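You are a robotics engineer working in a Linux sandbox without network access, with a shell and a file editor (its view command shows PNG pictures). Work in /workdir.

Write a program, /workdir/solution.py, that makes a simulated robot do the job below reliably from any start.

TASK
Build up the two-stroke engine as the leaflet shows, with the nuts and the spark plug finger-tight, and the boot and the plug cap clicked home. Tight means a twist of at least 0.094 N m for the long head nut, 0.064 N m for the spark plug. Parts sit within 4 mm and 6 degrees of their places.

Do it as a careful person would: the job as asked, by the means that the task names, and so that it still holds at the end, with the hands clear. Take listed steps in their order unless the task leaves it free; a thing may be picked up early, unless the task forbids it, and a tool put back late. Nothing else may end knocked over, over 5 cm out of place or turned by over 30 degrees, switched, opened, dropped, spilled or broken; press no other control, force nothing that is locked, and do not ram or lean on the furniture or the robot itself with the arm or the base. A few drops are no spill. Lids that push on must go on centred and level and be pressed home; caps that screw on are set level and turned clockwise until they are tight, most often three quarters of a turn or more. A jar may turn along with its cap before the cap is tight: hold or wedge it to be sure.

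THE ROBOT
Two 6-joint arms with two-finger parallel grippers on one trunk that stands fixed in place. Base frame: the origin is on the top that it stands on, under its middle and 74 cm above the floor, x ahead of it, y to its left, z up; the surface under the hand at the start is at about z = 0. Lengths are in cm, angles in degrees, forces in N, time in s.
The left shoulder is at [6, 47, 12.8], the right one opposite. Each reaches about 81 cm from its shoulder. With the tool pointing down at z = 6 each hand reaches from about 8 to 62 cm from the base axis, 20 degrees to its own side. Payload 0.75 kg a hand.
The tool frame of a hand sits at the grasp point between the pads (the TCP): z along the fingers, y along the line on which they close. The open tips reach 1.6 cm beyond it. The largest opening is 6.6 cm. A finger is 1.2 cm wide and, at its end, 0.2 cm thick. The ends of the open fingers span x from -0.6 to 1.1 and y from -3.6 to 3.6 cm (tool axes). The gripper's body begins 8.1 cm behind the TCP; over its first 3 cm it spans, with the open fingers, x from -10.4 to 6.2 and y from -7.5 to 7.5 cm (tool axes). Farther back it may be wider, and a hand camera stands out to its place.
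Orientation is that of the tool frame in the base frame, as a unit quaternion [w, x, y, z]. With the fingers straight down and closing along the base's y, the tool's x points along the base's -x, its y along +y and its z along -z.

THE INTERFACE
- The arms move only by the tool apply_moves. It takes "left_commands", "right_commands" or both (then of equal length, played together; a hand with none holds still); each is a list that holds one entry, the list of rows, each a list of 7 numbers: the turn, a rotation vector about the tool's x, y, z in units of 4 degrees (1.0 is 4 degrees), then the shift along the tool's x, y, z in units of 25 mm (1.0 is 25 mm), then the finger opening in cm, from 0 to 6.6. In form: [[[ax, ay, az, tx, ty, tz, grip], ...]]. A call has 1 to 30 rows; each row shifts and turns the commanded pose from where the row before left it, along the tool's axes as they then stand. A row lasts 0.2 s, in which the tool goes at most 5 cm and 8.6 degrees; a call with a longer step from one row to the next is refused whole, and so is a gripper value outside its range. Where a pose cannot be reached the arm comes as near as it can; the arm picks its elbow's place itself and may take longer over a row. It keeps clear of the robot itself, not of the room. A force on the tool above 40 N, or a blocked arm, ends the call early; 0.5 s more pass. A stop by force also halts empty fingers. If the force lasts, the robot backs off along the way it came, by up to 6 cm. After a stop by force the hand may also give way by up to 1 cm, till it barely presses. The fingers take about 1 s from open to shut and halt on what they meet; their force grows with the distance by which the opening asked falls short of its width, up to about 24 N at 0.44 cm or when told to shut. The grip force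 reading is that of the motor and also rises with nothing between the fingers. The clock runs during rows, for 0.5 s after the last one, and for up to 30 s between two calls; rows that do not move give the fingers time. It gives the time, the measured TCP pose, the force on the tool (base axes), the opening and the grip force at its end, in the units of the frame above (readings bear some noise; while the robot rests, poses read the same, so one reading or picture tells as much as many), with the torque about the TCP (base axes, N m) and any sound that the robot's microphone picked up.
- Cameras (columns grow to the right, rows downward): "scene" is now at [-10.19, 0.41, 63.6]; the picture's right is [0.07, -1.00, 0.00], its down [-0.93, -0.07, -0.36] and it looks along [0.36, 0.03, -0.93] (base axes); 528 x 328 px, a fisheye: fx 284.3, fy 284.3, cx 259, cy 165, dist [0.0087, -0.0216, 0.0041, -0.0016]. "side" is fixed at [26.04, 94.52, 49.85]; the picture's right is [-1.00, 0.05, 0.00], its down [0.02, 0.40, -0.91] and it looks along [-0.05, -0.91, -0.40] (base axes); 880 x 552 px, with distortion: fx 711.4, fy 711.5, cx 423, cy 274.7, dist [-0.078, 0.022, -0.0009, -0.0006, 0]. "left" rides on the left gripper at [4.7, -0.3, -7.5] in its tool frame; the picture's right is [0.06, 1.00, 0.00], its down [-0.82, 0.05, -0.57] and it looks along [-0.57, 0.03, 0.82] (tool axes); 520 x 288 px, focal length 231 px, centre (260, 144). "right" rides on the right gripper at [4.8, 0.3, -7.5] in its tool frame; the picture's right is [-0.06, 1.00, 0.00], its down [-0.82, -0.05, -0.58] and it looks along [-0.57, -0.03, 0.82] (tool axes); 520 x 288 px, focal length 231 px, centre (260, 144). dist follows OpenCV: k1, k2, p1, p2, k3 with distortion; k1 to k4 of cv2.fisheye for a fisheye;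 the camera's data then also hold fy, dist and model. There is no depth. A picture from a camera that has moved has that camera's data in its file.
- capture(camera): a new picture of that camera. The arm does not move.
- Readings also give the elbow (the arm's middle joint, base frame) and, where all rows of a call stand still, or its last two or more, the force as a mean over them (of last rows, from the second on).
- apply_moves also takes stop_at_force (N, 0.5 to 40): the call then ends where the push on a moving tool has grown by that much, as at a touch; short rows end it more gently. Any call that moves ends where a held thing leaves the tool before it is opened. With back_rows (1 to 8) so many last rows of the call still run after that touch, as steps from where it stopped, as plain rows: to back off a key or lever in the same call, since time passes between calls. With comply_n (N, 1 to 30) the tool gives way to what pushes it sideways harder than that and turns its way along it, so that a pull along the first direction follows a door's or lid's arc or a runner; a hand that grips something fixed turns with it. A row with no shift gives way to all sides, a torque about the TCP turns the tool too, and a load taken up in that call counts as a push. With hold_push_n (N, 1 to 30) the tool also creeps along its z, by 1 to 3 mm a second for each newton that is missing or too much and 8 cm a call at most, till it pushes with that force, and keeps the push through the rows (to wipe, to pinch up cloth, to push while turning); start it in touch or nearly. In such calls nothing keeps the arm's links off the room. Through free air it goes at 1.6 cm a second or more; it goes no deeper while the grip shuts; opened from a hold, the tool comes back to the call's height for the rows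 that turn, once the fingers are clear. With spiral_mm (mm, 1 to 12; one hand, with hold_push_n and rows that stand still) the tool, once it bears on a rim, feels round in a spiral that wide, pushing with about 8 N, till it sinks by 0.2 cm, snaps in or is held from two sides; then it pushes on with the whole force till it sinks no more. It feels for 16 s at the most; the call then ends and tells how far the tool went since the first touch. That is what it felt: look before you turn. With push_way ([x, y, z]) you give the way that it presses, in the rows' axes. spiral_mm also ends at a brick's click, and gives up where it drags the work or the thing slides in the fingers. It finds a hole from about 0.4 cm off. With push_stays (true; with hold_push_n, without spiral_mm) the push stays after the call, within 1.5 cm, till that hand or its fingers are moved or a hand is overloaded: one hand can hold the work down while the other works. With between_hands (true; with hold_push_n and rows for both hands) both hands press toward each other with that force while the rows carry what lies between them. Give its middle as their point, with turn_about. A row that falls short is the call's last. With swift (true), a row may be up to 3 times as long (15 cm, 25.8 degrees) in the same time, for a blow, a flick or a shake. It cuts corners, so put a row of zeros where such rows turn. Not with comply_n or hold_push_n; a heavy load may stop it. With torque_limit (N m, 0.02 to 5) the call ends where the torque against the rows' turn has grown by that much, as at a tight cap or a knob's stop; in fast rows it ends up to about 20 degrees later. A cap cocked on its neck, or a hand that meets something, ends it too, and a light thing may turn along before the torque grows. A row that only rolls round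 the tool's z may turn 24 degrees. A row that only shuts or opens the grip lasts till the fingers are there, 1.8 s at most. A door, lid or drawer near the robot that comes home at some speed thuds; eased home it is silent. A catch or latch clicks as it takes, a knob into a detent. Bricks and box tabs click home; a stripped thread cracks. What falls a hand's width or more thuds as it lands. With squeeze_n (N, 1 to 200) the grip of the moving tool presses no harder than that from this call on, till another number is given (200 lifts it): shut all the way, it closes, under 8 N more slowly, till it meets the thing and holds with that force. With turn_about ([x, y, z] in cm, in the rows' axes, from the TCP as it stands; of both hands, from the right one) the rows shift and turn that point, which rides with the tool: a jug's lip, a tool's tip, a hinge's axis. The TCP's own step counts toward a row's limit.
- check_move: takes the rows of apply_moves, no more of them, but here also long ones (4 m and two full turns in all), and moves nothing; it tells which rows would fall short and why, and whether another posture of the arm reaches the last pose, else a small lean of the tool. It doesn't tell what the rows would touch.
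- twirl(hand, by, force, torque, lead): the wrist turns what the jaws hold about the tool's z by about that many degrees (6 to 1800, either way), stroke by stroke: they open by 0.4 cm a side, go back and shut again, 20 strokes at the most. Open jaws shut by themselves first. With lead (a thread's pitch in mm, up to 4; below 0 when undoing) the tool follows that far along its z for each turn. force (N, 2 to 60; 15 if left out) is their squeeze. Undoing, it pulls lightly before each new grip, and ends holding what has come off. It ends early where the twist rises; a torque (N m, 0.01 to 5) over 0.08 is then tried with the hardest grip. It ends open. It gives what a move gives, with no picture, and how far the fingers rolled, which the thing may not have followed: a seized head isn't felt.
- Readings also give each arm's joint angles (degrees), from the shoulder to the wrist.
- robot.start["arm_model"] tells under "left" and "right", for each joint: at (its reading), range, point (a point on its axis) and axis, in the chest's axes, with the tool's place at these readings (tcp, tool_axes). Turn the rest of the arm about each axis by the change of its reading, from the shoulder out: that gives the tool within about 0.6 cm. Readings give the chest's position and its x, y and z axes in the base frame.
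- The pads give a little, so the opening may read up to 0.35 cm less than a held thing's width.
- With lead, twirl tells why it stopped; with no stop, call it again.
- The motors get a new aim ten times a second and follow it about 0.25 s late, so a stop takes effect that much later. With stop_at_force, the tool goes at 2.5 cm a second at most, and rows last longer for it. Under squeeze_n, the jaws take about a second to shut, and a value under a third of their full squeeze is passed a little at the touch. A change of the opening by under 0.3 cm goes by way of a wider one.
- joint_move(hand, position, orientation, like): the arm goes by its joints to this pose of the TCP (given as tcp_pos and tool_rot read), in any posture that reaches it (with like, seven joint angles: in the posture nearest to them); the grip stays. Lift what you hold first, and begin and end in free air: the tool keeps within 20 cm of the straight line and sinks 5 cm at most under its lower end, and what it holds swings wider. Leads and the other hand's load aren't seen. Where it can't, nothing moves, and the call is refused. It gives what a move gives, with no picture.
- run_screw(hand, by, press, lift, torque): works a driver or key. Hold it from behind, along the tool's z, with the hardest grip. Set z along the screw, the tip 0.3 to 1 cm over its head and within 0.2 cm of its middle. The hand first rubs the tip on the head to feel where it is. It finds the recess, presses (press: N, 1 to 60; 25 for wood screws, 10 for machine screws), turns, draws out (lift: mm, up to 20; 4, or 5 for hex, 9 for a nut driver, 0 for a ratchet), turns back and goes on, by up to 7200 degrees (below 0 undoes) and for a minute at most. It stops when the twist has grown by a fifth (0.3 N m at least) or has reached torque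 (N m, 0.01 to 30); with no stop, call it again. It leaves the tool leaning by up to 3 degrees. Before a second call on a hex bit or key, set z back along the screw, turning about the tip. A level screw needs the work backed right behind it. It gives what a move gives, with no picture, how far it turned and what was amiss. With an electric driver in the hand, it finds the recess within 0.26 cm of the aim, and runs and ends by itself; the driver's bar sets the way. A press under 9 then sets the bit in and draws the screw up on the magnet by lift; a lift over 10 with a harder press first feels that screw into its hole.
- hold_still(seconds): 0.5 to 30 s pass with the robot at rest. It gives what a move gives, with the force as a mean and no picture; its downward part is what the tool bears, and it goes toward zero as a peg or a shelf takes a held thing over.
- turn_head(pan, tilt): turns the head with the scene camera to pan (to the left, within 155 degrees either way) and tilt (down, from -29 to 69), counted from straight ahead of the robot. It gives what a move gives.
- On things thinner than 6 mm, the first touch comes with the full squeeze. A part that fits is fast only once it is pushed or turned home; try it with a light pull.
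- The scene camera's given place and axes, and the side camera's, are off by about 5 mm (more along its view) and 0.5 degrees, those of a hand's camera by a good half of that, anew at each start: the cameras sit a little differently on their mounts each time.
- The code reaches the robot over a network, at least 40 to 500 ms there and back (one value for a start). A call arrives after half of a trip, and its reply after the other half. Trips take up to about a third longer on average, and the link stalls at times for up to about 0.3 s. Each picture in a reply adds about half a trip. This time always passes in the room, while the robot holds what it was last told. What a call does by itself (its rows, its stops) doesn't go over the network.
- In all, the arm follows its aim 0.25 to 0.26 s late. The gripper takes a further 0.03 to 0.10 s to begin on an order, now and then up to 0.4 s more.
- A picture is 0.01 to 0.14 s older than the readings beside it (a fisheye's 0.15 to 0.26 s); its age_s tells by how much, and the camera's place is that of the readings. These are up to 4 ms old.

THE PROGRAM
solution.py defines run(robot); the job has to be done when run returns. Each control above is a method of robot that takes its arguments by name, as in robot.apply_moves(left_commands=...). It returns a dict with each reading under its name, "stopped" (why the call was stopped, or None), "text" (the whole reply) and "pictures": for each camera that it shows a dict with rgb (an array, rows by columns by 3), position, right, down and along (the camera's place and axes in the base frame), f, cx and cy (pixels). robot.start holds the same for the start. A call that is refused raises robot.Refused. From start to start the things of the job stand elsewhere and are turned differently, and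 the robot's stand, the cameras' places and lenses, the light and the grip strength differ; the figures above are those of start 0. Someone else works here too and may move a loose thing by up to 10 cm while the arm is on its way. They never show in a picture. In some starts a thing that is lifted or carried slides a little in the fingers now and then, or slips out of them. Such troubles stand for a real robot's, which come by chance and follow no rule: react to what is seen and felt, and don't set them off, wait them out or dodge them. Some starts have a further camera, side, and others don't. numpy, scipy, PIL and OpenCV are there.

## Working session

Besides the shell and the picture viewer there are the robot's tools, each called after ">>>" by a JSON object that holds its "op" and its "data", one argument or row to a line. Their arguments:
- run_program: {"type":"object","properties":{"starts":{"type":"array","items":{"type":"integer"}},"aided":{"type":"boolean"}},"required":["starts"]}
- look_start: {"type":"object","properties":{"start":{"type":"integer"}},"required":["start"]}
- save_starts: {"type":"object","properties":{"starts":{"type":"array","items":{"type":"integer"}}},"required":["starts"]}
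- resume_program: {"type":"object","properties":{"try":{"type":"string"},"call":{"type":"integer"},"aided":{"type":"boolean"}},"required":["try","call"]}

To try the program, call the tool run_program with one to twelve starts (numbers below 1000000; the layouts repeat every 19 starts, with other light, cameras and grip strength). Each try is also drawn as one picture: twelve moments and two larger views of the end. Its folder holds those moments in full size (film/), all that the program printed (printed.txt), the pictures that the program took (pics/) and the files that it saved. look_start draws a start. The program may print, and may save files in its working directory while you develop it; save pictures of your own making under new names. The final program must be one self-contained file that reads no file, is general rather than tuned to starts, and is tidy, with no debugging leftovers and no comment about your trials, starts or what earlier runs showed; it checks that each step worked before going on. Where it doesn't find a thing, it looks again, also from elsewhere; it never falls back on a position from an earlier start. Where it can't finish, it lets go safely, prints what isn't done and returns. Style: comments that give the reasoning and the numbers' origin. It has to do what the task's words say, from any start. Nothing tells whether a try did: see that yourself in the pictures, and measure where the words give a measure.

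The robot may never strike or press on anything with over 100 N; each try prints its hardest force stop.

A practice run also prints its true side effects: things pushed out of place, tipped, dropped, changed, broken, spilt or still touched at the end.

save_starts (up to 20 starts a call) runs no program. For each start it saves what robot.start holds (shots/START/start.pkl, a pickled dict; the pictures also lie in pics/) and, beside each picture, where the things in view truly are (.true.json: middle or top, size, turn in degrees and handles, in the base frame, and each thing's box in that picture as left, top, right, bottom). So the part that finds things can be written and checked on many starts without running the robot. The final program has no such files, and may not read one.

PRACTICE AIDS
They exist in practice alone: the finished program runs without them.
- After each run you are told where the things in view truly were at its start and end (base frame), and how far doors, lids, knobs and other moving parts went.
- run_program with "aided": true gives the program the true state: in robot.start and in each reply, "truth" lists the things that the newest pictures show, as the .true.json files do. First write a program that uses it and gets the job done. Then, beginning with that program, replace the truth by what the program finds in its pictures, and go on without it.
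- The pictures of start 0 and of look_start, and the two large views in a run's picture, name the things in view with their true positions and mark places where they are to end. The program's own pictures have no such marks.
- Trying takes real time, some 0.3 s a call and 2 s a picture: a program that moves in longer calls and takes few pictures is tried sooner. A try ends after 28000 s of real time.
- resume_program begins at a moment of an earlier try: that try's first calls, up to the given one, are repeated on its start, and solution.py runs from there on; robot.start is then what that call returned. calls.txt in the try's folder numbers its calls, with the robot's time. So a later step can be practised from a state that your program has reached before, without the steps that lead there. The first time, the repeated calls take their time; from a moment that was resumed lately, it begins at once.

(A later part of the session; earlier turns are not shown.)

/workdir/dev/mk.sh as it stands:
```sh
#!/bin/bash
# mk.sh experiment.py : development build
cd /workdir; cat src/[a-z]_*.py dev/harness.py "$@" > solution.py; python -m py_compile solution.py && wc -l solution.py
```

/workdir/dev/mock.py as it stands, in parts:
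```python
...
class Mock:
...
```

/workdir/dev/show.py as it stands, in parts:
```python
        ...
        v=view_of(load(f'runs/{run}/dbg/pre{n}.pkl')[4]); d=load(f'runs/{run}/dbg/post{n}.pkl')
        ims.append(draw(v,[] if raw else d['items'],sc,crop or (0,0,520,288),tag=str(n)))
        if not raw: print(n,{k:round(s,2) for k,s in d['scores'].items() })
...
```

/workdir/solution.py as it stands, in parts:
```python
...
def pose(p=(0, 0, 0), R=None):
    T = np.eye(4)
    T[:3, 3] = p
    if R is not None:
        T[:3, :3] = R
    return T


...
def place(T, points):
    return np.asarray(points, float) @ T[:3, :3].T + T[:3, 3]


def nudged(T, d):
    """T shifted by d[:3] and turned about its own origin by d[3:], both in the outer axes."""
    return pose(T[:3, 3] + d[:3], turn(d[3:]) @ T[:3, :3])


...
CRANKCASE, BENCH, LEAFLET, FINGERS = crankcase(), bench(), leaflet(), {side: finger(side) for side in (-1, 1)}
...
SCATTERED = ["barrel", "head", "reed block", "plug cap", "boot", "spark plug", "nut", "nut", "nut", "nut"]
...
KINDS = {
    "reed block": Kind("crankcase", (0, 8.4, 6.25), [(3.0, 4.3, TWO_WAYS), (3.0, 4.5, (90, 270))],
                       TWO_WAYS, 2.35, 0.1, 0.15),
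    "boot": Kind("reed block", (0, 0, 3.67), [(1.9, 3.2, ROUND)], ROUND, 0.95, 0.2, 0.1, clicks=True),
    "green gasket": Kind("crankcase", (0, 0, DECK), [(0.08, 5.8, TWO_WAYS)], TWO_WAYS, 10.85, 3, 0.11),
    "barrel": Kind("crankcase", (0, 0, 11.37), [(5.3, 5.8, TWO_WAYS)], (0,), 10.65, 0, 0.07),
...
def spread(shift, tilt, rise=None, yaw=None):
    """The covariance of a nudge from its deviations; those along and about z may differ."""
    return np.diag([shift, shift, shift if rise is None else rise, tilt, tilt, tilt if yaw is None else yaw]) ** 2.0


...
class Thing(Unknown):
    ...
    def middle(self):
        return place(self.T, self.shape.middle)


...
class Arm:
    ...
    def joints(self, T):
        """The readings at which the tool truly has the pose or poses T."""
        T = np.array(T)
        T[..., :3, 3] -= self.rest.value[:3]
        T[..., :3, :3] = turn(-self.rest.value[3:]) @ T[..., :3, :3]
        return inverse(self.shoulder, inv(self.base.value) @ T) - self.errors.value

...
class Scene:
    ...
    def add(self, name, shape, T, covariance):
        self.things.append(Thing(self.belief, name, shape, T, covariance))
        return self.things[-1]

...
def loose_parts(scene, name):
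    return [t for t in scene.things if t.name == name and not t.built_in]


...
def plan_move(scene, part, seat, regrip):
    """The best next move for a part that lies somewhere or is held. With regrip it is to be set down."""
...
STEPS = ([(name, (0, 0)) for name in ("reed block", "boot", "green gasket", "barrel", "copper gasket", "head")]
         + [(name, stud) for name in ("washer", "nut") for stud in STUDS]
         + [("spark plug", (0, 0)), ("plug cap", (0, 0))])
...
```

>>> {"op": "run_program", "data": {
  "starts": [213,214,216,217,221,223,227,209,211,218,224,225],
  "aided": false
}}

```text
start 213: the program ran to its end; ended at 1859 s after 737 calls; force stops 0; side effects: none; picture: runs/020_start213/film.png
truly, at the start (base frame, cm): green base gasket middle [23.5, 36.5, 2.0], turned -90.0 degrees; finned cylinder barrel middle [36.0, 24.7, 4.2], turned -90.0 degrees; copper head gasket middle [35.0, 36.5, 2.0], turned -90.0 degrees; cylinder head middle [43.9, -11.0, 2.3], turned 82.0 degrees; thick head washer middle [22.0, -11.0, 2.0], turned -90.0 degrees; thick head washer middle [22.0, -16.0, 2.0], turned -90.0 degrees; thick head washer middle [22.0, -21.0, 2.0], turned -90.0 degrees; thick head washer middle [22.0, -26.0, 2.0], turned -90.0 degrees; reed valve block middle [15.1, 21.5, 2.4], turned -13.0 degrees; long head nut middle [26.4, -29.5, 2.1], turned -45.0 degrees; long head nut middle [14.4, -22.8, 1.2], turned -99.0 degrees; long head nut middle [47.2, -20.4, 1.2], turned 122.0 degrees; long head nut middle [14.3, -17.2, 1.2], turned -15.0 degrees; spark plug middle [20.4, -0.3, 4.3], turned 49.0 degrees; red plug cap middle [25.5, -24.1, 3.6], turned 76.0 degrees; rubber inlet boot middle [17.7, -7.8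, 2.5], turned 97.0 degrees
truly, at the end (base frame, cm): green base gasket middle [29.5, 6.5, 11.4], turned 90.0 degrees; finned cylinder barrel middle [29.6, 5.7, 14.7], turned -91.0 degrees; copper head gasket middle [29.5, 6.6, 18.1], turned -90.0 degrees; cylinder head middle [29.5, 6.5, 19.6], turned 89.0 degrees; thick head washer middle [31.8, 9.0, 21.1], turned -180.0 degrees; thick head washer middle [27.4, 4.0, 21.1], turned -176.0 degrees; thick head washer middle [31.7, 4.0, 21.1], turned -48.0 degrees; thick head washer middle [27.5, 8.9, 21.1], turned 2.0 degrees; reed valve block middle [29.7, 14.8, 8.7], turned -91.0 degrees; long head nut middle [27.5, 9.0, 22.4], turned -68.0 degrees; long head nut middle [27.5, 4.0, 22.4], turned 80.0 degrees; long head nut middle [31.7, 4.0, 22.4], turned 83.0 degrees; long head nut middle [31.7, 8.9, 22.4], turned -48.0 degrees; spark plug middle [29.5, 6.5, 23.1], turned -107.0 degrees; red plug cap middle [29.5, 6.5, 25.3], turned 67.0 degrees; rubber inlet boot middle [29.7, 14.8, 11.5], turned 113.0 degrees
nut: tight after 2231 degrees
nut: tight after 2216 degrees
nut: tight after 2218 degrees
nut: tight after 2218 degrees
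spark plug: tight after 1477 degrees
The engine is built up.

start 214: the program ran to its end; ended at 1846 s after 702 calls; force stops 0; side effects: none; picture: runs/020_start214/film.png
truly, at the start (base frame, cm): green base gasket middle [23.5, 36.5, 2.0], turned -90.0 degrees; finned cylinder barrel middle [36.0, 24.7, 4.2], turned -90.0 degrees; copper head gasket middle [35.0, 36.5, 2.0], turned -90.0 degrees; cylinder head middle [46.6, -32.7, 1.4], turned 87.0 degrees; thick head washer middle [22.0, -11.0, 2.0], turned -90.0 degrees; thick head washer middle [22.0, -16.0, 2.0], turned -90.0 degrees; thick head washer middle [22.0, -21.0, 2.0], turned -90.0 degrees; thick head washer middle [22.0, -26.0, 2.0], turned -90.0 degrees; reed valve block middle [14.2, 20.0, 2.4], turned 128.0 degrees; long head nut middle [14.2, -21.5, 1.2], turned -141.0 degrees; long head nut middle [45.1, -19.5, 1.2], turned 103.0 degrees; long head nut middle [38.4, -0.1, 2.1], turned -134.0 degrees; long head nut middle [30.8, -33.4, 1.2], turned 84.0 degrees; spark plug middle [39.0, -24.4, 4.3], turned -152.0 degrees; red plug cap middle [31.7, -20.3, 3.6], turned -112.0 degrees; rubber inlet boot middle [10.8, -13.6, 1.6], turned 140.0 degrees
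truly, at the end (base frame, cm): green base gasket middle [29.4, 6.8, 11.4], turned 90.0 degrees; finned cylinder barrel middle [29.4, 6.0, 14.7], turned -91.0 degrees; copper head gasket middle [29.4, 6.6, 18.1], turned -91.0 degrees; cylinder head middle [29.4, 6.7, 19.6], turned 89.0 degrees; thick head washer middle [31.6, 9.2, 21.1], turned -174.0 degrees; thick head washer middle [27.3, 4.2, 21.1], turned 69.0 degrees; thick head washer middle [31.5, 4.2, 21.1], turned 59.0 degrees; thick head washer middle [27.3, 9.2, 21.1], turned -41.0 degrees; reed valve block middle [29.5, 15.0, 8.7], turned 88.0 degrees; long head nut middle [27.3, 4.2, 22.4], turned -40.0 degrees; long head nut middle [31.5, 4.2, 22.4], turned 61.0 degrees; long head nut middle [27.3, 9.2, 22.4], turned -37.0 degrees; long head nut middle [31.5, 9.2, 22.4], turned 70.0 degrees; spark plug middle [29.4, 6.7, 23.1], turned -74.0 degrees; red plug cap middle [29.4, 6.7, 25.3], turned -39.0 degrees; rubber inlet boot middle [29.5, 15.0, 11.5], turned -111.0 degrees
reed block: it is not where it was
nut: tight after 2218 degrees
nut: tight after 2199 degrees
nut: tight after 2219 degrees
nut: tight after 2238 degrees
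spark plug: tight after 1454 degrees
The engine is built up.

start 216: the program ran to its end; ended at 2352 s after 910 calls; force stops 0; side effects: none; picture: runs/020_start216/film.png
truly, at the start (base frame, cm): green base gasket middle [23.5, 31.5, 2.0], turned -90.0 degrees; finned cylinder barrel middle [43.0, 22.7, 4.2], turned 97.0 degrees; copper head gasket middle [35.0, 31.5, 2.0], turned -90.0 degrees; cylinder head middle [24.0, -44.6, 1.4], turned -160.0 degrees; thick head washer middle [22.0, -16.0, 2.0], turned -90.0 degrees; thick head washer middle [22.0, -21.0, 2.0], turned -90.0 degrees; thick head washer middle [22.0, -26.0, 2.0], turned -90.0 degrees; thick head washer middle [22.0, -31.0, 2.0], turned -90.0 degrees; reed valve block middle [15.9, 27.2, 2.4], turned -28.0 degrees; long head nut middle [39.4, -20.3, 2.1], turned -103.0 degrees; long head nut middle [31.5, -13.6, 2.1], turned -13.0 degrees; long head nut middle [38.9, 4.1, 2.1], turned 100.0 degrees; long head nut middle [36.7, -12.1, 2.1], turned -126.0 degrees; spark plug middle [46.9, -10.4, 1.6], turned 108.0 degrees; red plug cap middle [48.5, -27.9, 2.7], turned 10.0 degrees; rubber inlet boot middle [42.9, -6.2, 2.5], turned 4.0 degrees
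truly, at the end (base frame, cm): green base gasket middle [29.2, 1.6, 11.4], turned 90.0 degrees; finned cylinder barrel middle [29.4, 0.7, 14.7], turned -90.0 degrees; copper head gasket middle [29.2, 1.5, 18.1], turned -90.0 degrees; cylinder head middle [29.3, 1.6, 19.6], turned 90.0 degrees; thick head washer middle [31.5, 4.0, 21.1], turned -173.0 degrees; thick head washer middle [27.2, -1.0, 21.1], turned 120.0 degrees; thick head washer middle [31.4, -1.1, 21.1], turned -108.0 degrees; thick head washer middle [27.2, 4.0, 21.1], turned 109.0 degrees; reed valve block middle [29.4, 9.9, 8.7], turned 90.0 degrees; long head nut middle [27.2, -1.0, 22.4], turned -26.0 degrees; long head nut middle [27.2, 4.0, 22.4], turned -135.0 degrees; long head nut middle [31.4, 4.0, 22.4], turned 155.0 degrees; long head nut middle [31.4, -1.0, 22.4], turned 162.0 degrees; spark plug middle [29.3, 1.6, 23.1], turned 157.0 degrees; red plug cap middle [29.3, 1.6, 25.3], turned 52.0 degrees; rubber inlet boot middle [29.4, 9.9, 11.5], turned -86.0 degrees
nut: tight after 2213 degrees
nut: tight after 2217 degrees
nut: tight after 2209 degrees
nut: it is not where it was
nut: tight after 2217 degrees
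spark plug: its thread does not catch
spark plug: its thread does not catch
spark plug: tight after 1477 degrees
The engine is built up.

start 217: the program ran to its end; ended at 2163 s after 836 calls; force stops 0; side effects: none; picture: runs/020_start217/film.png
truly, at the start (base frame, cm): green base gasket middle [28.5, 36.5, 2.0], turned -90.0 degrees; finned cylinder barrel middle [42.6, 27.9, 4.2], turned -3.0 degrees; copper head gasket middle [40.0, 36.5, 2.0], turned -90.0 degrees; cylinder head middle [45.7, -38.7, 1.4], turned 105.0 degrees; thick head washer middle [27.0, -11.0, 2.0], turned -90.0 degrees; thick head washer middle [27.0, -16.0, 2.0], turned -90.0 degrees; thick head washer middle [27.0, -21.0, 2.0], turned -90.0 degrees; thick head washer middle [27.0, -26.0, 2.0], turned -90.0 degrees; reed valve block middle [18.3, 30.3, 2.4], turned 101.0 degrees; long head nut middle [43.1, -28.5, 2.1], turned -58.0 degrees; long head nut middle [43.6, -8.2, 2.1], turned -88.0 degrees; long head nut middle [35.5, -11.3, 2.1], turned -23.0 degrees; long head nut middle [14.6, -7.8, 1.2], turned 17.0 degrees; spark plug middle [22.9, -10.6, 4.3], turned 147.0 degrees; red plug cap middle [6.8, -19.3, 2.7], turned -174.0 degrees; rubber inlet boot middle [44.8, 6.1, 2.5], turned 154.0 degrees
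truly, at the end (base frame, cm): green base gasket middle [34.2, 6.8, 11.4], turned -90.0 degrees; finned cylinder barrel middle [34.3, 6.0, 14.7], turned -90.0 degrees; copper head gasket middle [34.4, 6.7, 18.1], turned -91.0 degrees; cylinder head middle [34.4, 6.8, 19.6], turned 89.0 degrees; thick head washer middle [36.5, 9.3, 21.1], turned 176.0 degrees; thick head washer middle [32.2, 4.3, 21.1], turned -30.0 degrees; thick head washer middle [36.5, 4.2, 21.1], turned 136.0 degrees; thick head washer middle [32.2, 9.3, 21.1], turned -128.0 degrees; reed valve block middle [34.3, 15.1, 8.7], turned -90.0 degrees; long head nut middle [32.2, 9.2, 22.4], turned 27.0 degrees; long head nut middle [36.4, 4.2, 22.4], turned 156.0 degrees; long head nut middle [32.2, 4.2, 22.4], turned -166.0 degrees; long head nut middle [36.4, 9.2, 22.4], turned 160.0 degrees; spark plug middle [34.4, 6.8, 23.1], turned 103.0 degrees; red plug cap middle [34.4, 6.8, 25.3], turned -136.0 degrees; rubber inlet boot middle [34.3, 15.1, 11.5], turned -85.0 degrees
nut: tight after 2179 degrees
nut: tight after 2220 degrees
nut: tight after 2223 degrees
nut: no grip can be found
nut: no grip can be found
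nut: tight after 2213 degrees
spark plug: tight after 1504 degrees
The engine is built up.

start 221: the program ran to its end; ended at 1967 s after 743 calls; force stops 0; side effects: none; picture: runs/020_start221/film.png
truly, at the start (base frame, cm): green base gasket middle [23.5, 31.5, 2.0], turned -90.0 degrees; finned cylinder barrel middle [42.2, 18.6, 4.2], turned -96.0 degrees; copper head gasket middle [35.0, 31.5, 2.0], turned -90.0 degrees; cylinder head middle [10.3, -18.4, 1.4], turned 104.0 degrees; thick head washer middle [22.0, -16.0, 2.0], turned -90.0 degrees; thick head washer middle [22.0, -21.0, 2.0], turned -90.0 degrees; thick head washer middle [22.0, -26.0, 2.0], turned -90.0 degrees; thick head washer middle [22.0, -31.0, 2.0], turned -90.0 degrees; reed valve block middle [12.7, 17.8, 2.4], turned 156.0 degrees; long head nut middle [20.0, -34.4, 2.1], turned -31.0 degrees; long head nut middle [47.9, -19.7, 1.2], turned -149.0 degrees; long head nut middle [18.0, -14.6, 2.1], turned 65.0 degrees; long head nut middle [36.1, -17.4, 2.1], turned -85.0 degrees; spark plug middle [42.2, 6.7, 4.3], turned 146.0 degrees; red plug cap middle [36.8, -40.0, 2.7], turned -28.0 degrees; rubber inlet boot middle [26.8, 39.0, 2.5], turned 167.0 degrees
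truly, at the end (base frame, cm): green base gasket middle [29.3, 1.8, 11.4], turned 91.0 degrees; finned cylinder barrel middle [29.3, 1.0, 14.7], turned -90.0 degrees; copper head gasket middle [29.4, 1.7, 18.1], turned -90.0 degrees; cylinder head middle [29.3, 1.6, 19.6], turned 90.0 degrees; thick head washer middle [31.5, 4.2, 21.1], turned -154.0 degrees; thick head washer middle [27.2, -0.8, 21.1], turned 29.0 degrees; thick head washer middle [31.5, -0.8, 21.1], turned 108.0 degrees; thick head washer middle [27.3, 4.2, 21.1], turned 114.0 degrees; reed valve block middle [29.4, 10.1, 8.7], turned 90.0 degrees; long head nut middle [27.3, -0.8, 22.4], turned 62.0 degrees; long head nut middle [31.5, 4.2, 22.4], turned 135.0 degrees; long head nut middle [31.5, -0.8, 22.4], turned 148.0 degrees; long head nut middle [27.3, 4.2, 22.4], turned 133.0 degrees; spark plug middle [29.3, 1.6, 23.1], turned 165.0 degrees; red plug cap middle [29.3, 1.6, 25.3], turned 45.0 degrees; rubber inlet boot middle [29.4, 10.1, 11.5], turned -11.0 degrees
nut: tight after 2218 degrees
nut: tight after 2236 degrees
nut: tight after 2208 degrees
nut: tight after 2217 degrees
spark plug: tight after 1535 degrees
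The engine is built up.

start 223: the program ran to its end; ended at 2169 s after 746 calls; force stops 0; side effects: none; picture: runs/020_start223/film.png
truly, at the start (base frame, cm): green base gasket middle [28.5, 36.5, 2.0], turned -90.0 degrees; finned cylinder barrel middle [41.0, 24.7, 4.2], turned -90.0 degrees; copper head gasket middle [40.0, 36.5, 2.0], turned -90.0 degrees; cylinder head middle [46.1, -23.2, 2.3], turned -133.0 degrees; thick head washer middle [27.0, -11.0, 2.0], turned -90.0 degrees; thick head washer middle [27.0, -16.0, 2.0], turned -90.0 degrees; thick head washer middle [27.0, -21.0, 2.0], turned -90.0 degrees; thick head washer middle [27.0, -26.0, 2.0], turned -90.0 degrees; reed valve block middle [20.9, 26.3, 2.4], turned 162.0 degrees; long head nut middle [27.8, -30.0, 2.1], turned 149.0 degrees; long head nut middle [24.8, 7.3, 2.1], turned -38.0 degrees; long head nut middle [44.9, -1.2, 2.1], turned -49.0 degrees; long head nut middle [12.6, -3.6, 1.2], turned -176.0 degrees; spark plug middle [31.6, -36.6, 3.4], turned 8.0 degrees; red plug cap middle [23.1, -37.6, 2.7], turned -70.0 degrees; rubber inlet boot middle [51.7, 29.6, 1.6], turned -1.0 degrees
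truly, at the end (base frame, cm): green base gasket middle [34.5, 6.8, 11.4], turned -90.0 degrees; finned cylinder barrel middle [34.4, 5.9, 14.7], turned -91.0 degrees; copper head gasket middle [34.4, 6.6, 18.1], turned -91.0 degrees; cylinder head middle [34.5, 6.7, 19.6], turned 89.0 degrees; thick head washer middle [36.5, 9.2, 21.1], turned 174.0 degrees; thick head washer middle [32.3, 4.2, 21.1], turned -33.0 degrees; thick head washer middle [36.5, 4.1, 21.1], turned -166.0 degrees; thick head washer middle [32.3, 9.2, 21.1], turned -167.0 degrees; reed valve block middle [34.5, 15.0, 8.7], turned -90.0 degrees; long head nut middle [36.5, 4.1, 22.4], turned -104.0 degrees; long head nut middle [32.3, 4.2, 22.4], turned -163.0 degrees; long head nut middle [32.3, 9.2, 22.4], turned 34.0 degrees; long head nut middle [36.5, 9.1, 22.4], turned 105.0 degrees; spark plug middle [34.5, 6.7, 23.1], turned -76.0 degrees; red plug cap middle [34.5, 6.7, 25.3], turned 128.0 degrees; rubber inlet boot middle [34.5, 15.0, 11.5], turned -3.0 degrees
nut: tight after 2236 degrees
nut: tight after 2254 degrees
nut: tight after 2227 degrees
nut: tight after 2176 degrees
spark plug: tight after 1444 degrees
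The engine is built up.

start 227: the program ran to its end; ended at 2008 s after 803 calls; force stops 0; side effects: none; picture: runs/020_start227/film.png
truly, at the start (base frame, cm): green base gasket middle [23.5, 31.5, 2.0], turned -90.0 degrees; finned cylinder barrel middle [8.6, 21.6, 3.3], turned 77.0 degrees; copper head gasket middle [35.0, 31.5, 2.0], turned -90.0 degrees; cylinder head middle [5.5, -30.0, 1.4], turned -28.0 degrees; thick head washer middle [22.0, -16.0, 2.0], turned -90.0 degrees; thick head washer middle [22.0, -21.0, 2.0], turned -90.0 degrees; thick head washer middle [22.0, -26.0, 2.0], turned -90.0 degrees; thick head washer middle [22.0, -31.0, 2.0], turned -90.0 degrees; reed valve block middle [40.7, 1.4, 3.3], turned 172.0 degrees; long head nut middle [36.2, -35.6, 2.1], turned -97.0 degrees; long head nut middle [18.6, -18.4, 2.1], turned 158.0 degrees; long head nut middle [22.4, -12.0, 2.1], turned 55.0 degrees; long head nut middle [20.7, -43.2, 1.2], turned -62.0 degrees; spark plug middle [28.3, -23.2, 4.3], turned 51.0 degrees; red plug cap middle [45.8, -16.1, 2.7], turned -139.0 degrees; rubber inlet boot middle [32.4, 40.8, 2.1], turned -106.0 degrees
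truly, at the end (base frame, cm): green base gasket middle [29.5, 1.6, 11.4], turned 90.0 degrees; finned cylinder barrel middle [29.4, 0.8, 14.7], turned -90.0 degrees; copper head gasket middle [29.4, 1.6, 18.1], turned -90.0 degrees; cylinder head middle [29.4, 1.4, 19.6], turned 89.0 degrees; thick head washer middle [31.6, 3.9, 21.1], turned -146.0 degrees; thick head washer middle [27.4, -1.0, 21.1], turned -99.0 degrees; thick head washer middle [31.6, -1.1, 21.1], turned 105.0 degrees; thick head washer middle [27.4, 4.0, 21.1], turned 134.0 degrees; reed valve block middle [29.5, 9.9, 8.7], turned -90.0 degrees; long head nut middle [27.4, 4.0, 22.4], turned -139.0 degrees; long head nut middle [31.6, -1.1, 22.4], turned -127.0 degrees; long head nut middle [27.4, -1.0, 22.4], turned -21.0 degrees; long head nut middle [31.6, 3.9, 22.4], turned 165.0 degrees; spark plug middle [29.4, 1.4, 23.1], turned 167.0 degrees; red plug cap middle [29.4, 1.4, 25.3], turned 170.0 degrees; rubber inlet boot middle [29.5, 9.9, 11.5], turned -127.0 degrees
nut: tight after 2216 degrees
nut: tight after 2217 degrees
nut: tight after 2217 degrees
nut: tight after 2235 degrees
spark plug: tight after 1563 degrees
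The engine is built up.

start 209: the program ran to its end; ended at 1993 s after 735 calls; force stops 0; side effects: none; picture: runs/020_start209/film.png
truly, at the start (base frame, cm): green base gasket middle [13.5, 31.5, 2.0], turned -90.0 degrees; finned cylinder barrel middle [26.0, 19.7, 4.2], turned -90.0 degrees; copper head gasket middle [25.0, 31.5, 2.0], turned -90.0 degrees; cylinder head middle [33.9, -17.1, 2.2], turned 92.0 degrees; thick head washer middle [12.0, -16.0, 2.0], turned -90.0 degrees; thick head washer middle [12.0, -21.0, 2.0], turned -90.0 degrees; thick head washer middle [12.0, -26.0, 2.0], turned -90.0 degrees; thick head washer middle [12.0, -31.0, 2.0], turned -90.0 degrees; reed valve block middle [4.4, 19.1, 2.4], turned -33.0 degrees; long head nut middle [29.7, -5.3, 2.1], turned -34.0 degrees; long head nut middle [32.3, -33.6, 2.1], turned -28.0 degrees; long head nut middle [32.3, 1.4, 2.1], turned 21.0 degrees; long head nut middle [29.8, -45.0, 1.2], turned -26.0 degrees; spark plug middle [27.5, -22.0, 4.3], turned -5.0 degrees; red plug cap middle [24.9, -40.3, 2.7], turned -144.0 degrees; rubber inlet boot middle [36.4, 16.2, 1.6], turned 97.0 degrees
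truly, at the end (base frame, cm): green base gasket middle [19.5, 1.4, 11.4], turned 90.0 degrees; finned cylinder barrel middle [19.5, 0.5, 14.7], turned -90.0 degrees; copper head gasket middle [19.4, 1.3, 18.1], turned -91.0 degrees; cylinder head middle [19.4, 1.4, 19.6], turned -90.0 degrees; thick head washer middle [21.6, 3.9, 21.1], turned -146.0 degrees; thick head washer middle [17.3, -1.1, 21.1], turned 55.0 degrees; thick head washer middle [21.5, -1.2, 21.1], turned 95.0 degrees; thick head washer middle [17.4, 3.8, 21.1], turned 69.0 degrees; reed valve block middle [19.5, 9.7, 8.7], turned -90.0 degrees; long head nut middle [21.6, -1.1, 22.4], turned 148.0 degrees; long head nut middle [17.4, 3.9, 22.4], turned -1.0 degrees; long head nut middle [21.6, 3.9, 22.4], turned 18.0 degrees; long head nut middle [17.4, -1.1, 22.4], turned 46.0 degrees; spark plug middle [19.4, 1.4, 23.1], turned 152.0 degrees; red plug cap middle [19.4, 1.4, 25.3], turned -147.0 degrees; rubber inlet boot middle [19.5, 9.7, 11.5], turned 48.0 degrees
reed block: the left arm stopped: stopped in row 8 (left hand): the held thing left the tool; the commanded pose is now the measured one
head: no grip can be found
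head: no grip can be found
nut: tight after 2197 degrees
nut: tight after 2216 degrees
nut: tight after 2193 degrees
nut: tight after 2218 degrees
spark plug: tight after 1459 degrees
The engine is built up.

start 211: the program ran to its end; ended at 2064 s after 721 calls; force stops 0; side effects: none; picture: runs/020_start211/film.png
truly, at the start (base frame, cm): green base gasket middle [13.5, 31.5, 2.0], turned -90.0 degrees; finned cylinder barrel middle [31.8, 1.0, 4.2], turned 90.0 degrees; copper head gasket middle [25.0, 31.5, 2.0], turned -90.0 degrees; cylinder head middle [33.2, -24.0, 2.3], turned 99.0 degrees; thick head washer middle [12.0, -16.0, 2.0], turned -90.0 degrees; thick head washer middle [12.0, -21.0, 2.0], turned -90.0 degrees; thick head washer middle [12.0, -26.0, 2.0], turned -90.0 degrees; thick head washer middle [12.0, -31.0, 2.0], turned -90.0 degrees; reed valve block middle [31.9, 17.4, 3.3], turned -40.0 degrees; long head nut middle [10.1, 1.3, 2.1], turned 109.0 degrees; long head nut middle [5.8, -15.6, 1.2], turned -135.0 degrees; long head nut middle [9.0, -29.0, 2.1], turned 91.0 degrees; long head nut middle [3.8, -22.8, 1.2], turned -103.0 degrees; spark plug middle [28.8, -10.3, 4.3], turned 73.0 degrees; red plug cap middle [21.0, -31.9, 3.6], turned -34.0 degrees; rubber inlet boot middle [22.7, 16.5, 2.5], turned 124.0 degrees
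truly, at the end (base frame, cm): green base gasket middle [19.4, 1.4, 11.4], turned 90.0 degrees; finned cylinder barrel middle [19.5, 0.5, 14.7], turned -90.0 degrees; copper head gasket middle [19.5, 1.4, 18.1], turned 90.0 degrees; cylinder head middle [19.5, 1.5, 19.6], turned 89.0 degrees; thick head washer middle [21.7, 3.8, 21.1], turned 11.0 degrees; thick head washer middle [17.5, -1.2, 21.1], turned -108.0 degrees; thick head washer middle [21.7, -1.1, 21.1], turned 132.0 degrees; thick head washer middle [17.5, 3.9, 21.1], turned 8.0 degrees; reed valve block middle [19.6, 9.8, 8.7], turned -90.0 degrees; long head nut middle [21.7, -1.1, 22.4], turned 141.0 degrees; long head nut middle [21.7, 3.9, 22.4], turned -135.0 degrees; long head nut middle [17.5, 3.9, 22.4], turned -155.0 degrees; long head nut middle [17.5, -1.1, 22.4], turned -93.0 degrees; spark plug middle [19.5, 1.5, 23.1], turned 91.0 degrees; red plug cap middle [19.5, 1.5, 25.3], turned 173.0 degrees; rubber inlet boot middle [19.6, 9.8, 11.5], turned 63.0 degrees
nut: tight after 2217 degrees
nut: tight after 2236 degrees
nut: tight after 2218 degrees
nut: tight after 2218 degrees
spark plug: tight after 1458 degrees
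The engine is built up.

start 218: the program ran to its end; ended at 1801 s after 750 calls; force stops 0; side effects: none; picture: runs/020_start218/film.png
truly, at the start (base frame, cm): green base gasket middle [28.5, 26.5, 2.0], turned -90.0 degrees; finned cylinder barrel middle [41.0, 14.7, 4.2], turned -90.0 degrees; copper head gasket middle [40.0, 26.5, 2.0], turned -90.0 degrees; cylinder head middle [18.9, -21.5, 2.0], turned -21.0 degrees; thick head washer middle [27.0, -21.0, 2.0], turned -90.0 degrees; thick head washer middle [27.0, -26.0, 2.0], turned -90.0 degrees; thick head washer middle [27.0, -31.0, 2.0], turned -90.0 degrees; thick head washer middle [27.0, -36.0, 2.0], turned -90.0 degrees; reed valve block middle [48.1, 16.4, 3.3], turned -23.0 degrees; long head nut middle [22.6, 7.1, 2.1], turned -39.0 degrees; long head nut middle [37.0, -36.2, 2.1], turned -60.0 degrees; long head nut middle [47.3, -7.0, 2.1], turned 91.0 degrees; long head nut middle [52.3, -41.3, 1.2], turned 0.0 degrees; spark plug middle [46.5, -42.9, 3.4], turned 36.0 degrees; red plug cap middle [51.4, -16.2, 2.7], turned -121.0 degrees; rubber inlet boot middle [31.1, -21.1, 2.5], turned 17.0 degrees
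truly, at the end (base frame, cm): green base gasket middle [34.4, -3.8, 11.4], turned -90.0 degrees; finned cylinder barrel middle [34.4, -4.4, 14.7], turned -91.0 degrees; copper head gasket middle [34.3, -3.6, 18.1], turned -91.0 degrees; cylinder head middle [34.4, -3.6, 19.6], turned -91.0 degrees; thick head washer middle [36.5, -1.2, 21.1], turned 13.0 degrees; thick head washer middle [32.2, -6.1, 21.1], turned -136.0 degrees; thick head washer middle [36.4, -6.2, 21.1], turned 81.0 degrees; thick head washer middle [32.3, -1.1, 21.1], turned 159.0 degrees; reed valve block middle [34.4, 4.7, 8.7], turned 90.0 degrees; long head nut middle [32.3, -6.1, 22.4], turned -78.0 degrees; long head nut middle [32.3, -1.1, 22.4], turned 121.0 degrees; long head nut middle [36.5, -6.2, 22.4], turned -13.0 degrees; long head nut middle [36.5, -1.2, 22.4], turned -113.0 degrees; spark plug middle [34.4, -3.6, 23.1], turned 13.0 degrees; red plug cap middle [34.4, -3.6, 25.3], turned 152.0 degrees; rubber inlet boot middle [34.4, 4.7, 11.5], turned -88.0 degrees
nut: tight after 2215 degrees
nut: tight after 2259 degrees
nut: tight after 2217 degrees
nut: tight after 2237 degrees
spark plug: tight after 1442 degrees
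The engine is built up.

start 224: the program ran to its end; ended at 2207 s after 838 calls; force stops 0; side effects: none; picture: runs/020_start224/film.png
truly, at the start (base frame, cm): green base gasket middle [28.5, 36.5, 2.0], turned -90.0 degrees; finned cylinder barrel middle [41.0, 24.7, 4.2], turned -90.0 degrees; copper head gasket middle [40.0, 36.5, 2.0], turned -90.0 degrees; cylinder head middle [37.0, -30.4, 2.3], turned -96.0 degrees; thick head washer middle [27.0, -11.0, 2.0], turned -90.0 degrees; thick head washer middle [27.0, -16.0, 2.0], turned -90.0 degrees; thick head washer middle [27.0, -21.0, 2.0], turned -90.0 degrees; thick head washer middle [27.0, -26.0, 2.0], turned -90.0 degrees; reed valve block middle [18.3, 37.5, 2.1], turned 96.0 degrees; long head nut middle [44.7, -7.6, 2.1], turned 107.0 degrees; long head nut middle [23.5, -13.3, 2.1], turned 7.0 degrees; long head nut middle [39.6, -21.0, 2.1], turned -70.0 degrees; long head nut middle [43.1, -29.8, 2.1], turned -138.0 degrees; spark plug middle [50.6, -15.7, 3.4], turned -144.0 degrees; red plug cap middle [20.3, -23.4, 2.7], turned -131.0 degrees; rubber inlet boot middle [50.1, 16.1, 2.0], turned 88.0 degrees
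truly, at the end (base frame, cm): green base gasket middle [34.4, 6.6, 11.4], turned -90.0 degrees; finned cylinder barrel middle [34.5, 5.6, 14.7], turned -90.0 degrees; copper head gasket middle [34.4, 6.6, 18.1], turned -90.0 degrees; cylinder head middle [34.5, 6.5, 19.6], turned 90.0 degrees; thick head washer middle [36.6, 9.0, 21.1], turned -155.0 degrees; thick head washer middle [32.4, 4.0, 21.1], turned -26.0 degrees; thick head washer middle [36.5, 3.9, 21.1], turned 145.0 degrees; thick head washer middle [32.4, 9.0, 21.1], turned 167.0 degrees; reed valve block middle [34.5, 15.0, 8.7], turned -90.0 degrees; long head nut middle [32.4, 9.0, 22.4], turned 68.0 degrees; long head nut middle [36.6, 9.0, 22.4], turned -52.0 degrees; long head nut middle [32.4, 4.0, 22.4], turned -10.0 degrees; long head nut middle [36.6, 4.0, 22.4], turned -40.0 degrees; spark plug middle [34.5, 6.5, 23.1], turned -122.0 degrees; red plug cap middle [34.5, 6.5, 25.3], turned -11.0 degrees; rubber inlet boot middle [34.5, 15.0, 11.5], turned -49.0 degrees
reed block: the left arm stopped: out of reach
reed block: the left arm stopped: out of reach
nut: tight after 2199 degrees
nut: tight after 2220 degrees
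nut: tight after 2200 degrees
nut: tight after 2257 degrees
spark plug: tight after 1457 degrees
The engine is built up.

start 225: the program ran to its end; ended at 1770 s after 733 calls; force stops 0; side effects: none; picture: runs/020_start225/film.png
truly, at the start (base frame, cm): green base gasket middle [18.5, 31.5, 2.0], turned -90.0 degrees; finned cylinder barrel middle [31.0, 19.7, 4.2], turned -90.0 degrees; copper head gasket middle [30.0, 31.5, 2.0], turned -90.0 degrees; cylinder head middle [4.5, -15.5, 1.4], turned -9.0 degrees; thick head washer middle [17.0, -16.0, 2.0], turned -90.0 degrees; thick head washer middle [17.0, -21.0, 2.0], turned -90.0 degrees; reed valve block middle [42.4, 3.8, 2.1], turned 90.0 degrees; long head nut middle [20.0, 15.7, 2.1], turned 64.0 degrees; long head nut middle [34.2, -26.0, 2.1], turned 41.0 degrees; long head nut middle [27.2, -28.6, 2.1], turned -70.0 degrees; long head nut middle [18.6, -44.7, 1.2], turned -22.0 degrees; spark plug middle [33.4, -40.5, 3.4], turned -163.0 degrees; red plug cap middle [13.0, -31.7, 3.6], turned -1.0 degrees; rubber inlet boot middle [41.4, 26.9, 1.6], turned 84.0 degrees; crankcase middle [24.5, 1.5, 11.5], turned -90.0 degrees; engine job board middle [25.5, 1.5, 1.8], turned -90.0 degrees
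truly, at the end (base frame, cm): green base gasket middle [24.6, 1.4, 11.4], turned 91.0 degrees; finned cylinder barrel middle [24.6, 0.6, 14.7], turned -90.0 degrees; copper head gasket middle [24.5, 1.4, 18.1], turned -91.0 degrees; cylinder head middle [24.6, 1.3, 19.6], turned -90.0 degrees; thick head washer middle [26.8, 3.9, 21.1], turned -171.0 degrees; thick head washer middle [22.4, -1.2, 21.1], turned 55.0 degrees; reed valve block middle [24.7, 9.7, 8.7], turned 90.0 degrees; long head nut middle [22.5, 3.9, 22.4], turned 46.0 degrees; long head nut middle [26.7, 3.9, 22.4], turned -101.0 degrees; long head nut middle [26.7, -1.1, 22.4], turned -34.0 degrees; long head nut middle [22.5, -1.1, 22.4], turned -65.0 degrees; spark plug middle [24.6, 1.3, 23.1], turned -76.0 degrees; red plug cap middle [24.6, 1.3, 25.3], turned -110.0 degrees; rubber inlet boot middle [24.7, 9.7, 11.5], turned 142.0 degrees
truly, parts that move: oil drum pump crank turns from 0 (shut) to 340 (open) degrees: 0 at the start, 0 to 0 on the way, 0 at the end
nut: tight after 2199 degrees
nut: the right arm stopped: out of reach
nut: tight after 2199 degrees
nut: tight after 2219 degrees
nut: tight after 2200 degrees
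spark plug: tight after 1507 degrees
The engine is built up.
```

View /workdir/runs/020_start225/film.png

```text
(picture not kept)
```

View /workdir/runs/020_start209/film.png

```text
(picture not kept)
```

```bash
cd /workdir; cp solution.py /workdir/dev/final_020.py; cp -r src /tmp/src_backup_8; ls runs/020_start216; ls runs/020_start216/pics | head -5; ls runs/020_start216/pics | wc -l; sed -n '1,5p;700,720p' runs/020_start216/calls.txt | cut -c1-260; cat runs/020_start216/printed.txt | head -20
```

```text
calls.txt
film
film.png
pics
printed.txt
solution.py
000_left.json
000_left.png
000_right.json
000_right.png
000_scene.json
396
1 0.8 s joint_move
2 2.5 s apply_moves
3 3.3 s joint_move
4 5.9 s apply_moves
5 7.0 s turn_head
700 1851.0 s apply_moves
701 1852.5 s apply_moves
702 1853.9 s apply_moves
703 1854.0 s capture
704 1858.0 s apply_moves
705 1859.4 s apply_moves
706 1860.9 s apply_moves
707 1862.3 s apply_moves
708 1863.8 s apply_moves
709 1865.2 s apply_moves
710 1865.3 s capture
711 1869.0 s apply_moves
712 1870.5 s apply_moves
713 1871.9 s apply_moves
714 1873.4 s apply_moves
715 1874.8 s apply_moves
716 1874.9 s capture
717 1878.3 s apply_moves
718 1879.8 s apply_moves
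719 1881.4 s apply_moves
720 1882.9 s apply_moves
nut: tight after 2213 degrees
nut: tight after 2217 degrees
nut: tight after 2209 degrees
nut: it is not where it was
nut: tight after 2217 degrees
spark plug: its thread does not catch
spark plug: its thread does not catch
spark plug: tight after 1477 degrees
The engine is built up.
```

```bash
cd /workdir; ls runs/020_start216/pics | grep png | tr '\n' ' ' | cut -c1-2600; echo; grep capture runs/020_start216/calls.txt | awk '{printf "%s:%s ", $1, $2}' | cut -c1200-; cat runs/020_start216/pics/$(ls runs/020_start216/pics | grep json | tail -1)
```

```text
000_left.png 000_right.png 000_scene.png 000_side.png 007_scene.png 010_left.png 012_left.png 015_left.png 018_left.png 022_left.png 026_right.png 029_right.png 031_right.png 034_right.png 037_right.png 039_right.png 042_right.png 046_left.png 048_left.png 051_left.png 055_right.png 057_right.png 060_right.png 063_right.png 065_right.png 068_right.png 070_right.png 073_right.png 075_right.png 078_right.png 082_left.png 084_left.png 087_left.png 090_left.png 092_left.png 098_left.png 100_left.png 102_left.png 110_left.png 113_left.png 115_left.png 120_left.png 124_left.png 126_left.png 135_left.png 138_left.png 141_left.png 146_left.png 150_left.png 152_left.png 166_left.png 171_left.png 173_left.png 175_left.png 177_left.png 180_left.png 187_left.png 191_left.png 193_left.png 213_left.png 217_left.png 219_left.png 221_left.png 227_left.png 230_left.png 232_left.png 241_left.png 244_right.png 246_right.png 251_right.png 255_right.png 257_right.png 266_right.png 272_left.png 274_left.png 280_left.png 283_left.png 285_left.png 292_left.png 296_right.png 298_right.png 304_right.png 308_right.png 310_right.png 321_right.png 324_right.png 327_right.png 332_right.png 335_right.png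 337_right.png 349_right.png 351_right.png 353_right.png 358_right.png 361_right.png 363_right.png 373_right.png 376_left.png 378_left.png 386_left.png 388_left.png 390_left.png 398_left.png 400_left.png 426_left.png 440_left.png 444_right.png 446_right.png 451_right.png 454_right.png 456_right.png 470_right.png 472_right.png 496_right.png 510_right.png 513_right.png 515_right.png 523_right.png 526_right.png 528_right.png 541_right.png 543_right.png 587_right.png 599_right.png 602_left.png 604_left.png 606_left.png 609_left.png 613_left.png 615_left.png 617_left.png 619_left.png 623_left.png 625_left.png 627_left.png 629_left.png 631_left.png 634_left.png 636_left.png 640_right.png 642_right.png 644_right.png 646_right.png 648_right.png 651_left.png 653_left.png 656_right.png 658_right.png 661_right.png 663_right.png 665_right.png 670_right.png 673_right.png 675_right.png 685_right.png 688_left.png 710_left.png 723_left.png 726_right.png 728_right.png 734_right.png 738_right.png 740_right.png 749_right.png 755_right.png 764_right.png 771_right.png 777_right.png 786_right.png 792_right.png 798_right.png 802_right.png 804_right.png 813_right.png 818_right.png 825_right.png 831_right.png 835_right.png 841_right.png 849_right.png 857_right.png 862_right.png 868_right.png 870_right.png 872_right.png 877_right.png 881_right.png 883_right.png 896_right.png 901_left.png 929_left.png 942_left.p

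1382.5 559:1418.8 561:1422.0 563:1425.2 567:1432.0 569:1435.5 571:1438.8 573:1442.8 575:1449.2 577:1455.2 579:1466.1 583:1478.7 585:1483.1 587:1486.4 589:1492.2 591:1498.8 594:1509.3 596:1513.0 599:1521.3 601:1531.0 603:1534.3 605:1546.1 607:1549.2 612:1557.9 615:1570.6 617:1573.3 627:1589.2 630:1603.1 651:1692.1 663:1715.9 666:1757.8 668:1761.8 674:1772.8 677:1811.9 679:1815.8 688:1829.8 694:1839.7 703:1854.0 710:1865.3 716:1874.9 725:1888.7 731:1898.3 736:1906.4 740:1944.4 742:1948.7 751:1962.8 756:1971.3 763:1982.5 769:1992.3 773:1999.1 778:2007.2 786:2019.6 794:2032.2 799:2077.2 805:2088.2 807:2096.3 809:2100.6 814:2110.7 817:2124.7 819:2128.6 832:2149.9 837:2169.6 864:2245.1 877:2273.4 880:2288.3 882:2291.9 887:2301.1 890:2312.5 892:2315.8 907:2339.6 
{"position": [24.47, 0.98, 38.08], "right": [0.2368, -0.9701, -0.0521], "down": [-0.9508, -0.2203, -0.2175], "along": [0.1996, 0.1011, -0.9746], "f": 230.8, "cx": 260.0, "cy": 144.0, "age_s": 0.11}
```

```bash
cd /workdir; cat > dev/pm.py <<'EOF'
# pm.py run names... : montage of the program's pictures [--crop x0,y0,x1,y1] [--scale s] [--cols n]
import sys,glob,cv2,numpy as np
a=sys.argv[1:]; opt={'--crop':'0,0,520,288','--scale':'1','--cols':'3'}
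for k in opt:
    if k in a: i=a.index(k); opt[k]=a[i+1]; del a[i:i+2]
x0,y0,x1,y1=map(int,opt['--crop'].split(',')); s=float(opt['--scale']); c=int(opt['--cols']); ims=[]
for n in a[1].split(','):
    f=glob.glob(f'/workdir/runs/{a[0]}/pics/{int(n):03d}_*.png')[0]; im=cv2.resize(cv2.imread(f)[y0:y1,x0:x1],None,fx=s,fy=s,interpolation=cv2.INTER_CUBIC)
    cv2.putText(im,f.split('/')[-1][:-4],(4,14),0,.5,(0,255,255),1); ims.append(im)
ims+=[0*ims[0]]*(-len(ims)%c)
cv2.imwrite('/workdir/dev/v.png',np.vstack([np.hstack(ims[i:i+c]) for i in range(0,len(ims),c)]))
EOF
python dev/pm.py 020_start216 728,734,738,740,749,764,792,802,813,835,857,862,868,872,877,883 --crop 150,60,370,250 --scale 1.6 --cols 4
```

```text
(no output)
```

View /workdir/dev/v.png

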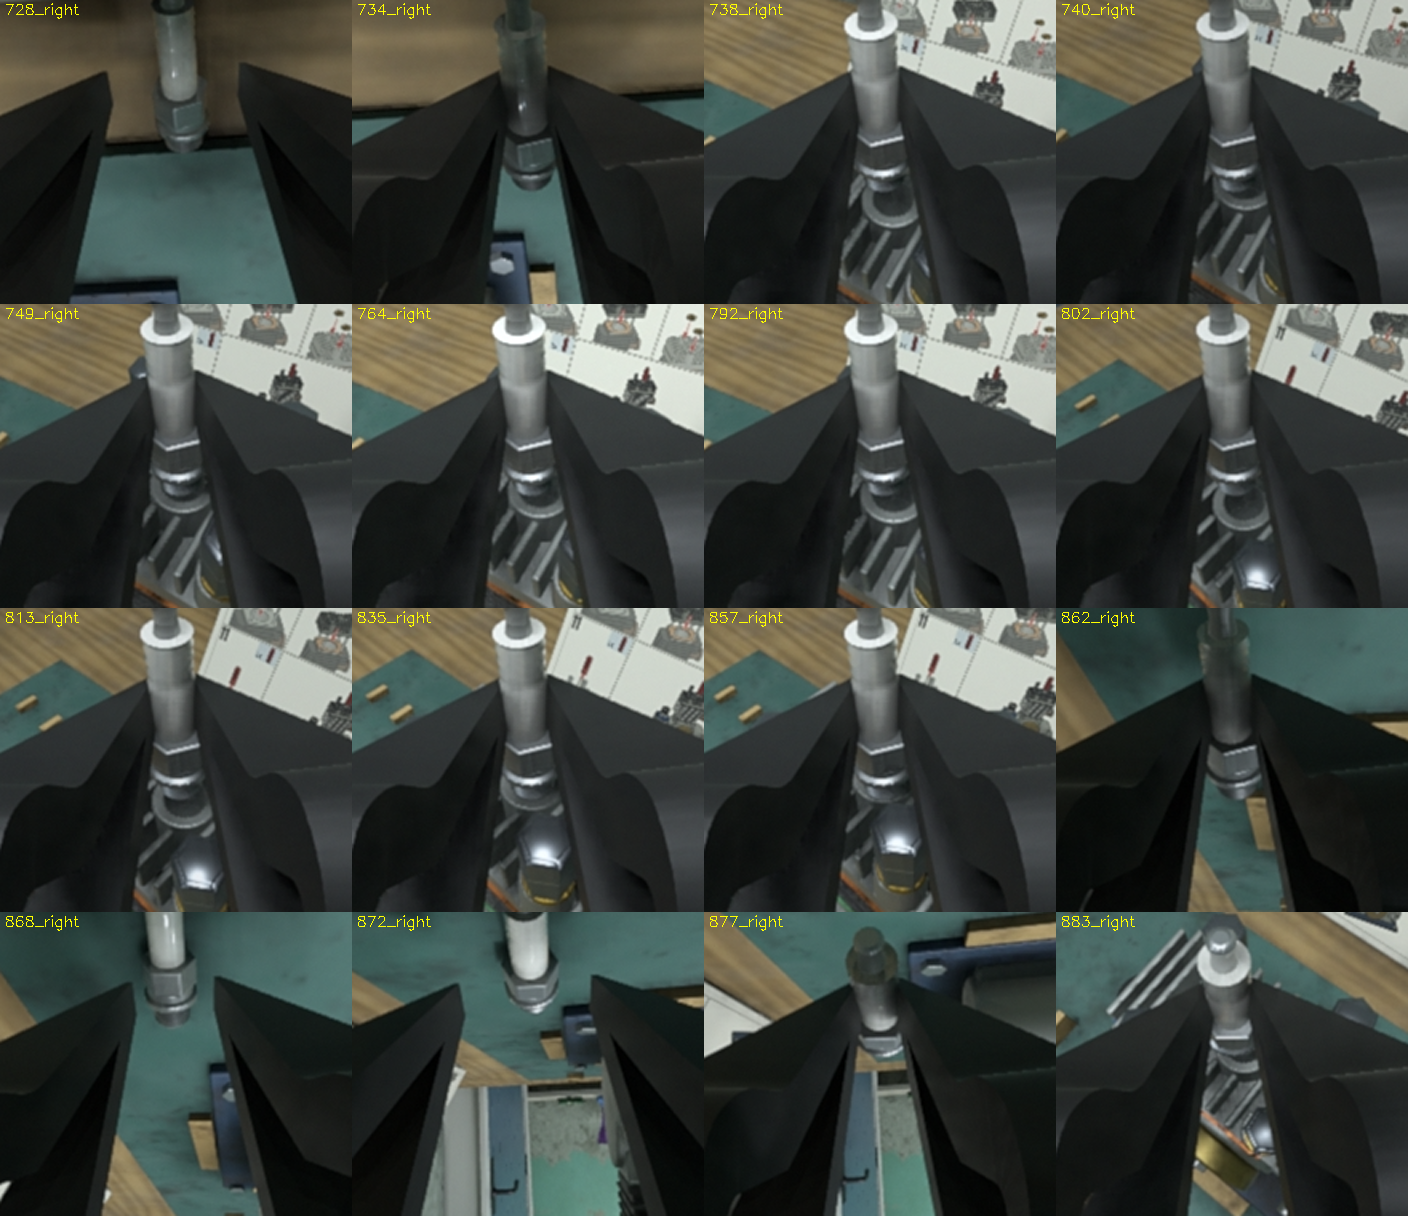

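```bash
cd /workdir; dev/mk.sh; cp solution.py /tmp/devsol.py; cp dev/final_020.py solution.py; cat > dev/tp2.py <<'EOF'
# tp2.py layouts seeds [names]: the planner on slightly wrong poses; only the parts that lie about
import os,json,sys,traceback
os.environ['OMP_NUM_THREADS']=os.environ['OPENBLAS_NUM_THREADS']='1'
import glob
exec(compile(''.join(open(f).read() for f in sorted(glob.glob('/workdir/src/[a-z]_*.py')))+open('/workdir/dev/harness.py').read(),'sol','exec')); exec(compile(open('/workdir/dev/mock.py').read(),'mock','exec')); cv2.setNumThreads(1)
class Par: pass
def true_scene(M,rng,noise=1):
    sc=Scene(M); sc.margin=2.5
    sc.bench=sc.add('bench',BENCH,M.E,spread(.01,.01)); sc.crankcase=sc.add('crankcase',CRANKCASE,M.E,spread(.01,.01)); sc.add('leaflet',LEAFLET,M.fixed[2].T,spread(.01,.01))
    for o in M.parts:
        T=o.T@pose(o.shape.middle)
        if o.name in SCATTERED: T=nudged(T,noise*rng.normal(size=6)*(.12,.12,.07,1.5,1.5,2))
        sc.add(o.name,o.shape,T@pose(-o.shape.middle),spread(.01,.01))
    for arm in sc.arms: arm.errors.value=M.A[arm.side]['err']; arm.q=arm.joints(arm.parking)
    return sc
if __name__=='__main__':
 names=sys.argv[3].split(',') if len(sys.argv)>3 else SCATTERED
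 for n in map(int,sys.argv[1].split(',')):
  for seed in map(int,sys.argv[2].split(',')):
    M=Mock(n,seed,render=False); sc=true_scene(M,np.random.default_rng(seed)); out=[]; t0=time.time(); L=[]; sc.mishaps=int(os.environ.get('MIS',0))
    say=lambda *a:L.append(a)
    for name,stud in STEPS:
        kind=KINDS[name]; base=next(t for t in sc.things if t.name==kind.on); seat=pose(place(base.T,np.add(kind.seat,(*stud,0))),M.E[:3,:3]); part=loose_parts(sc,name)[0]
        for k in range(4*(name in names)):
            try: m=plan_move(sc,part,seat,False)
            except Exception as e: out.append(f'{name} at {part.middle.round(0)} FAIL {e!r}'); break
            a=L[-1]
            if min(a[3])>12: out.append(f'{name} {part.middle.round(0)} {a[2][0]} {min(a[3]):.0f} {a[4]} {"" if m.final else "regrip"}')
            part.value=m.goal
            if m.final: break
        part.value=seat; part.built_in=True
    print(f'L{n} s{seed} {time.time()-t0:.0f}s',' | '.join(out),flush=True)
EOF
(timeout 570 python dev/tp2.py 0 1,2,3,4,5,6,7,8 head > /tmp/a.txt 2>&1; timeout 400 python dev/tp2.py 7 1,2,3,4 "spark plug" >> /tmp/a.txt 2>&1) & timeout 570 python dev/tp2.py 8 1,2,3,4,5,6,7,8 nut > /tmp/b.txt 2>&1; wait; cat /tmp/a.txt /tmp/b.txt
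```

```text
2596 solution.py
L0 s1 15s head [ 34. -17.   2.] r 16 lean 25 
L0 s2 12s head [ 34. -17.   2.] r 18 lean 10 
L0 s3 2s 
L0 s4 12s head [ 34. -17.   2.] r 17 lean 25 
L0 s5 11s head [ 34. -17.   2.] r 16 lean 15 
L0 s6 11s head [ 34. -17.   2.] r 18 lean 10 
L0 s7 12s head [ 34. -17.   2.] r 17 lean 25 
L0 s8 13s head [ 34. -17.   2.] r 16 lean 25 
L7 s1 3s 
L7 s2 0s 
L7 s3 0s 
L7 s4 0s 
L8 s1 12s 
L8 s2 9s 
L8 s3 9s 
L8 s4 25s 
L8 s5 28s 
L8 s6 26s 
L8 s7 34s 
L8 s8 11s 
```

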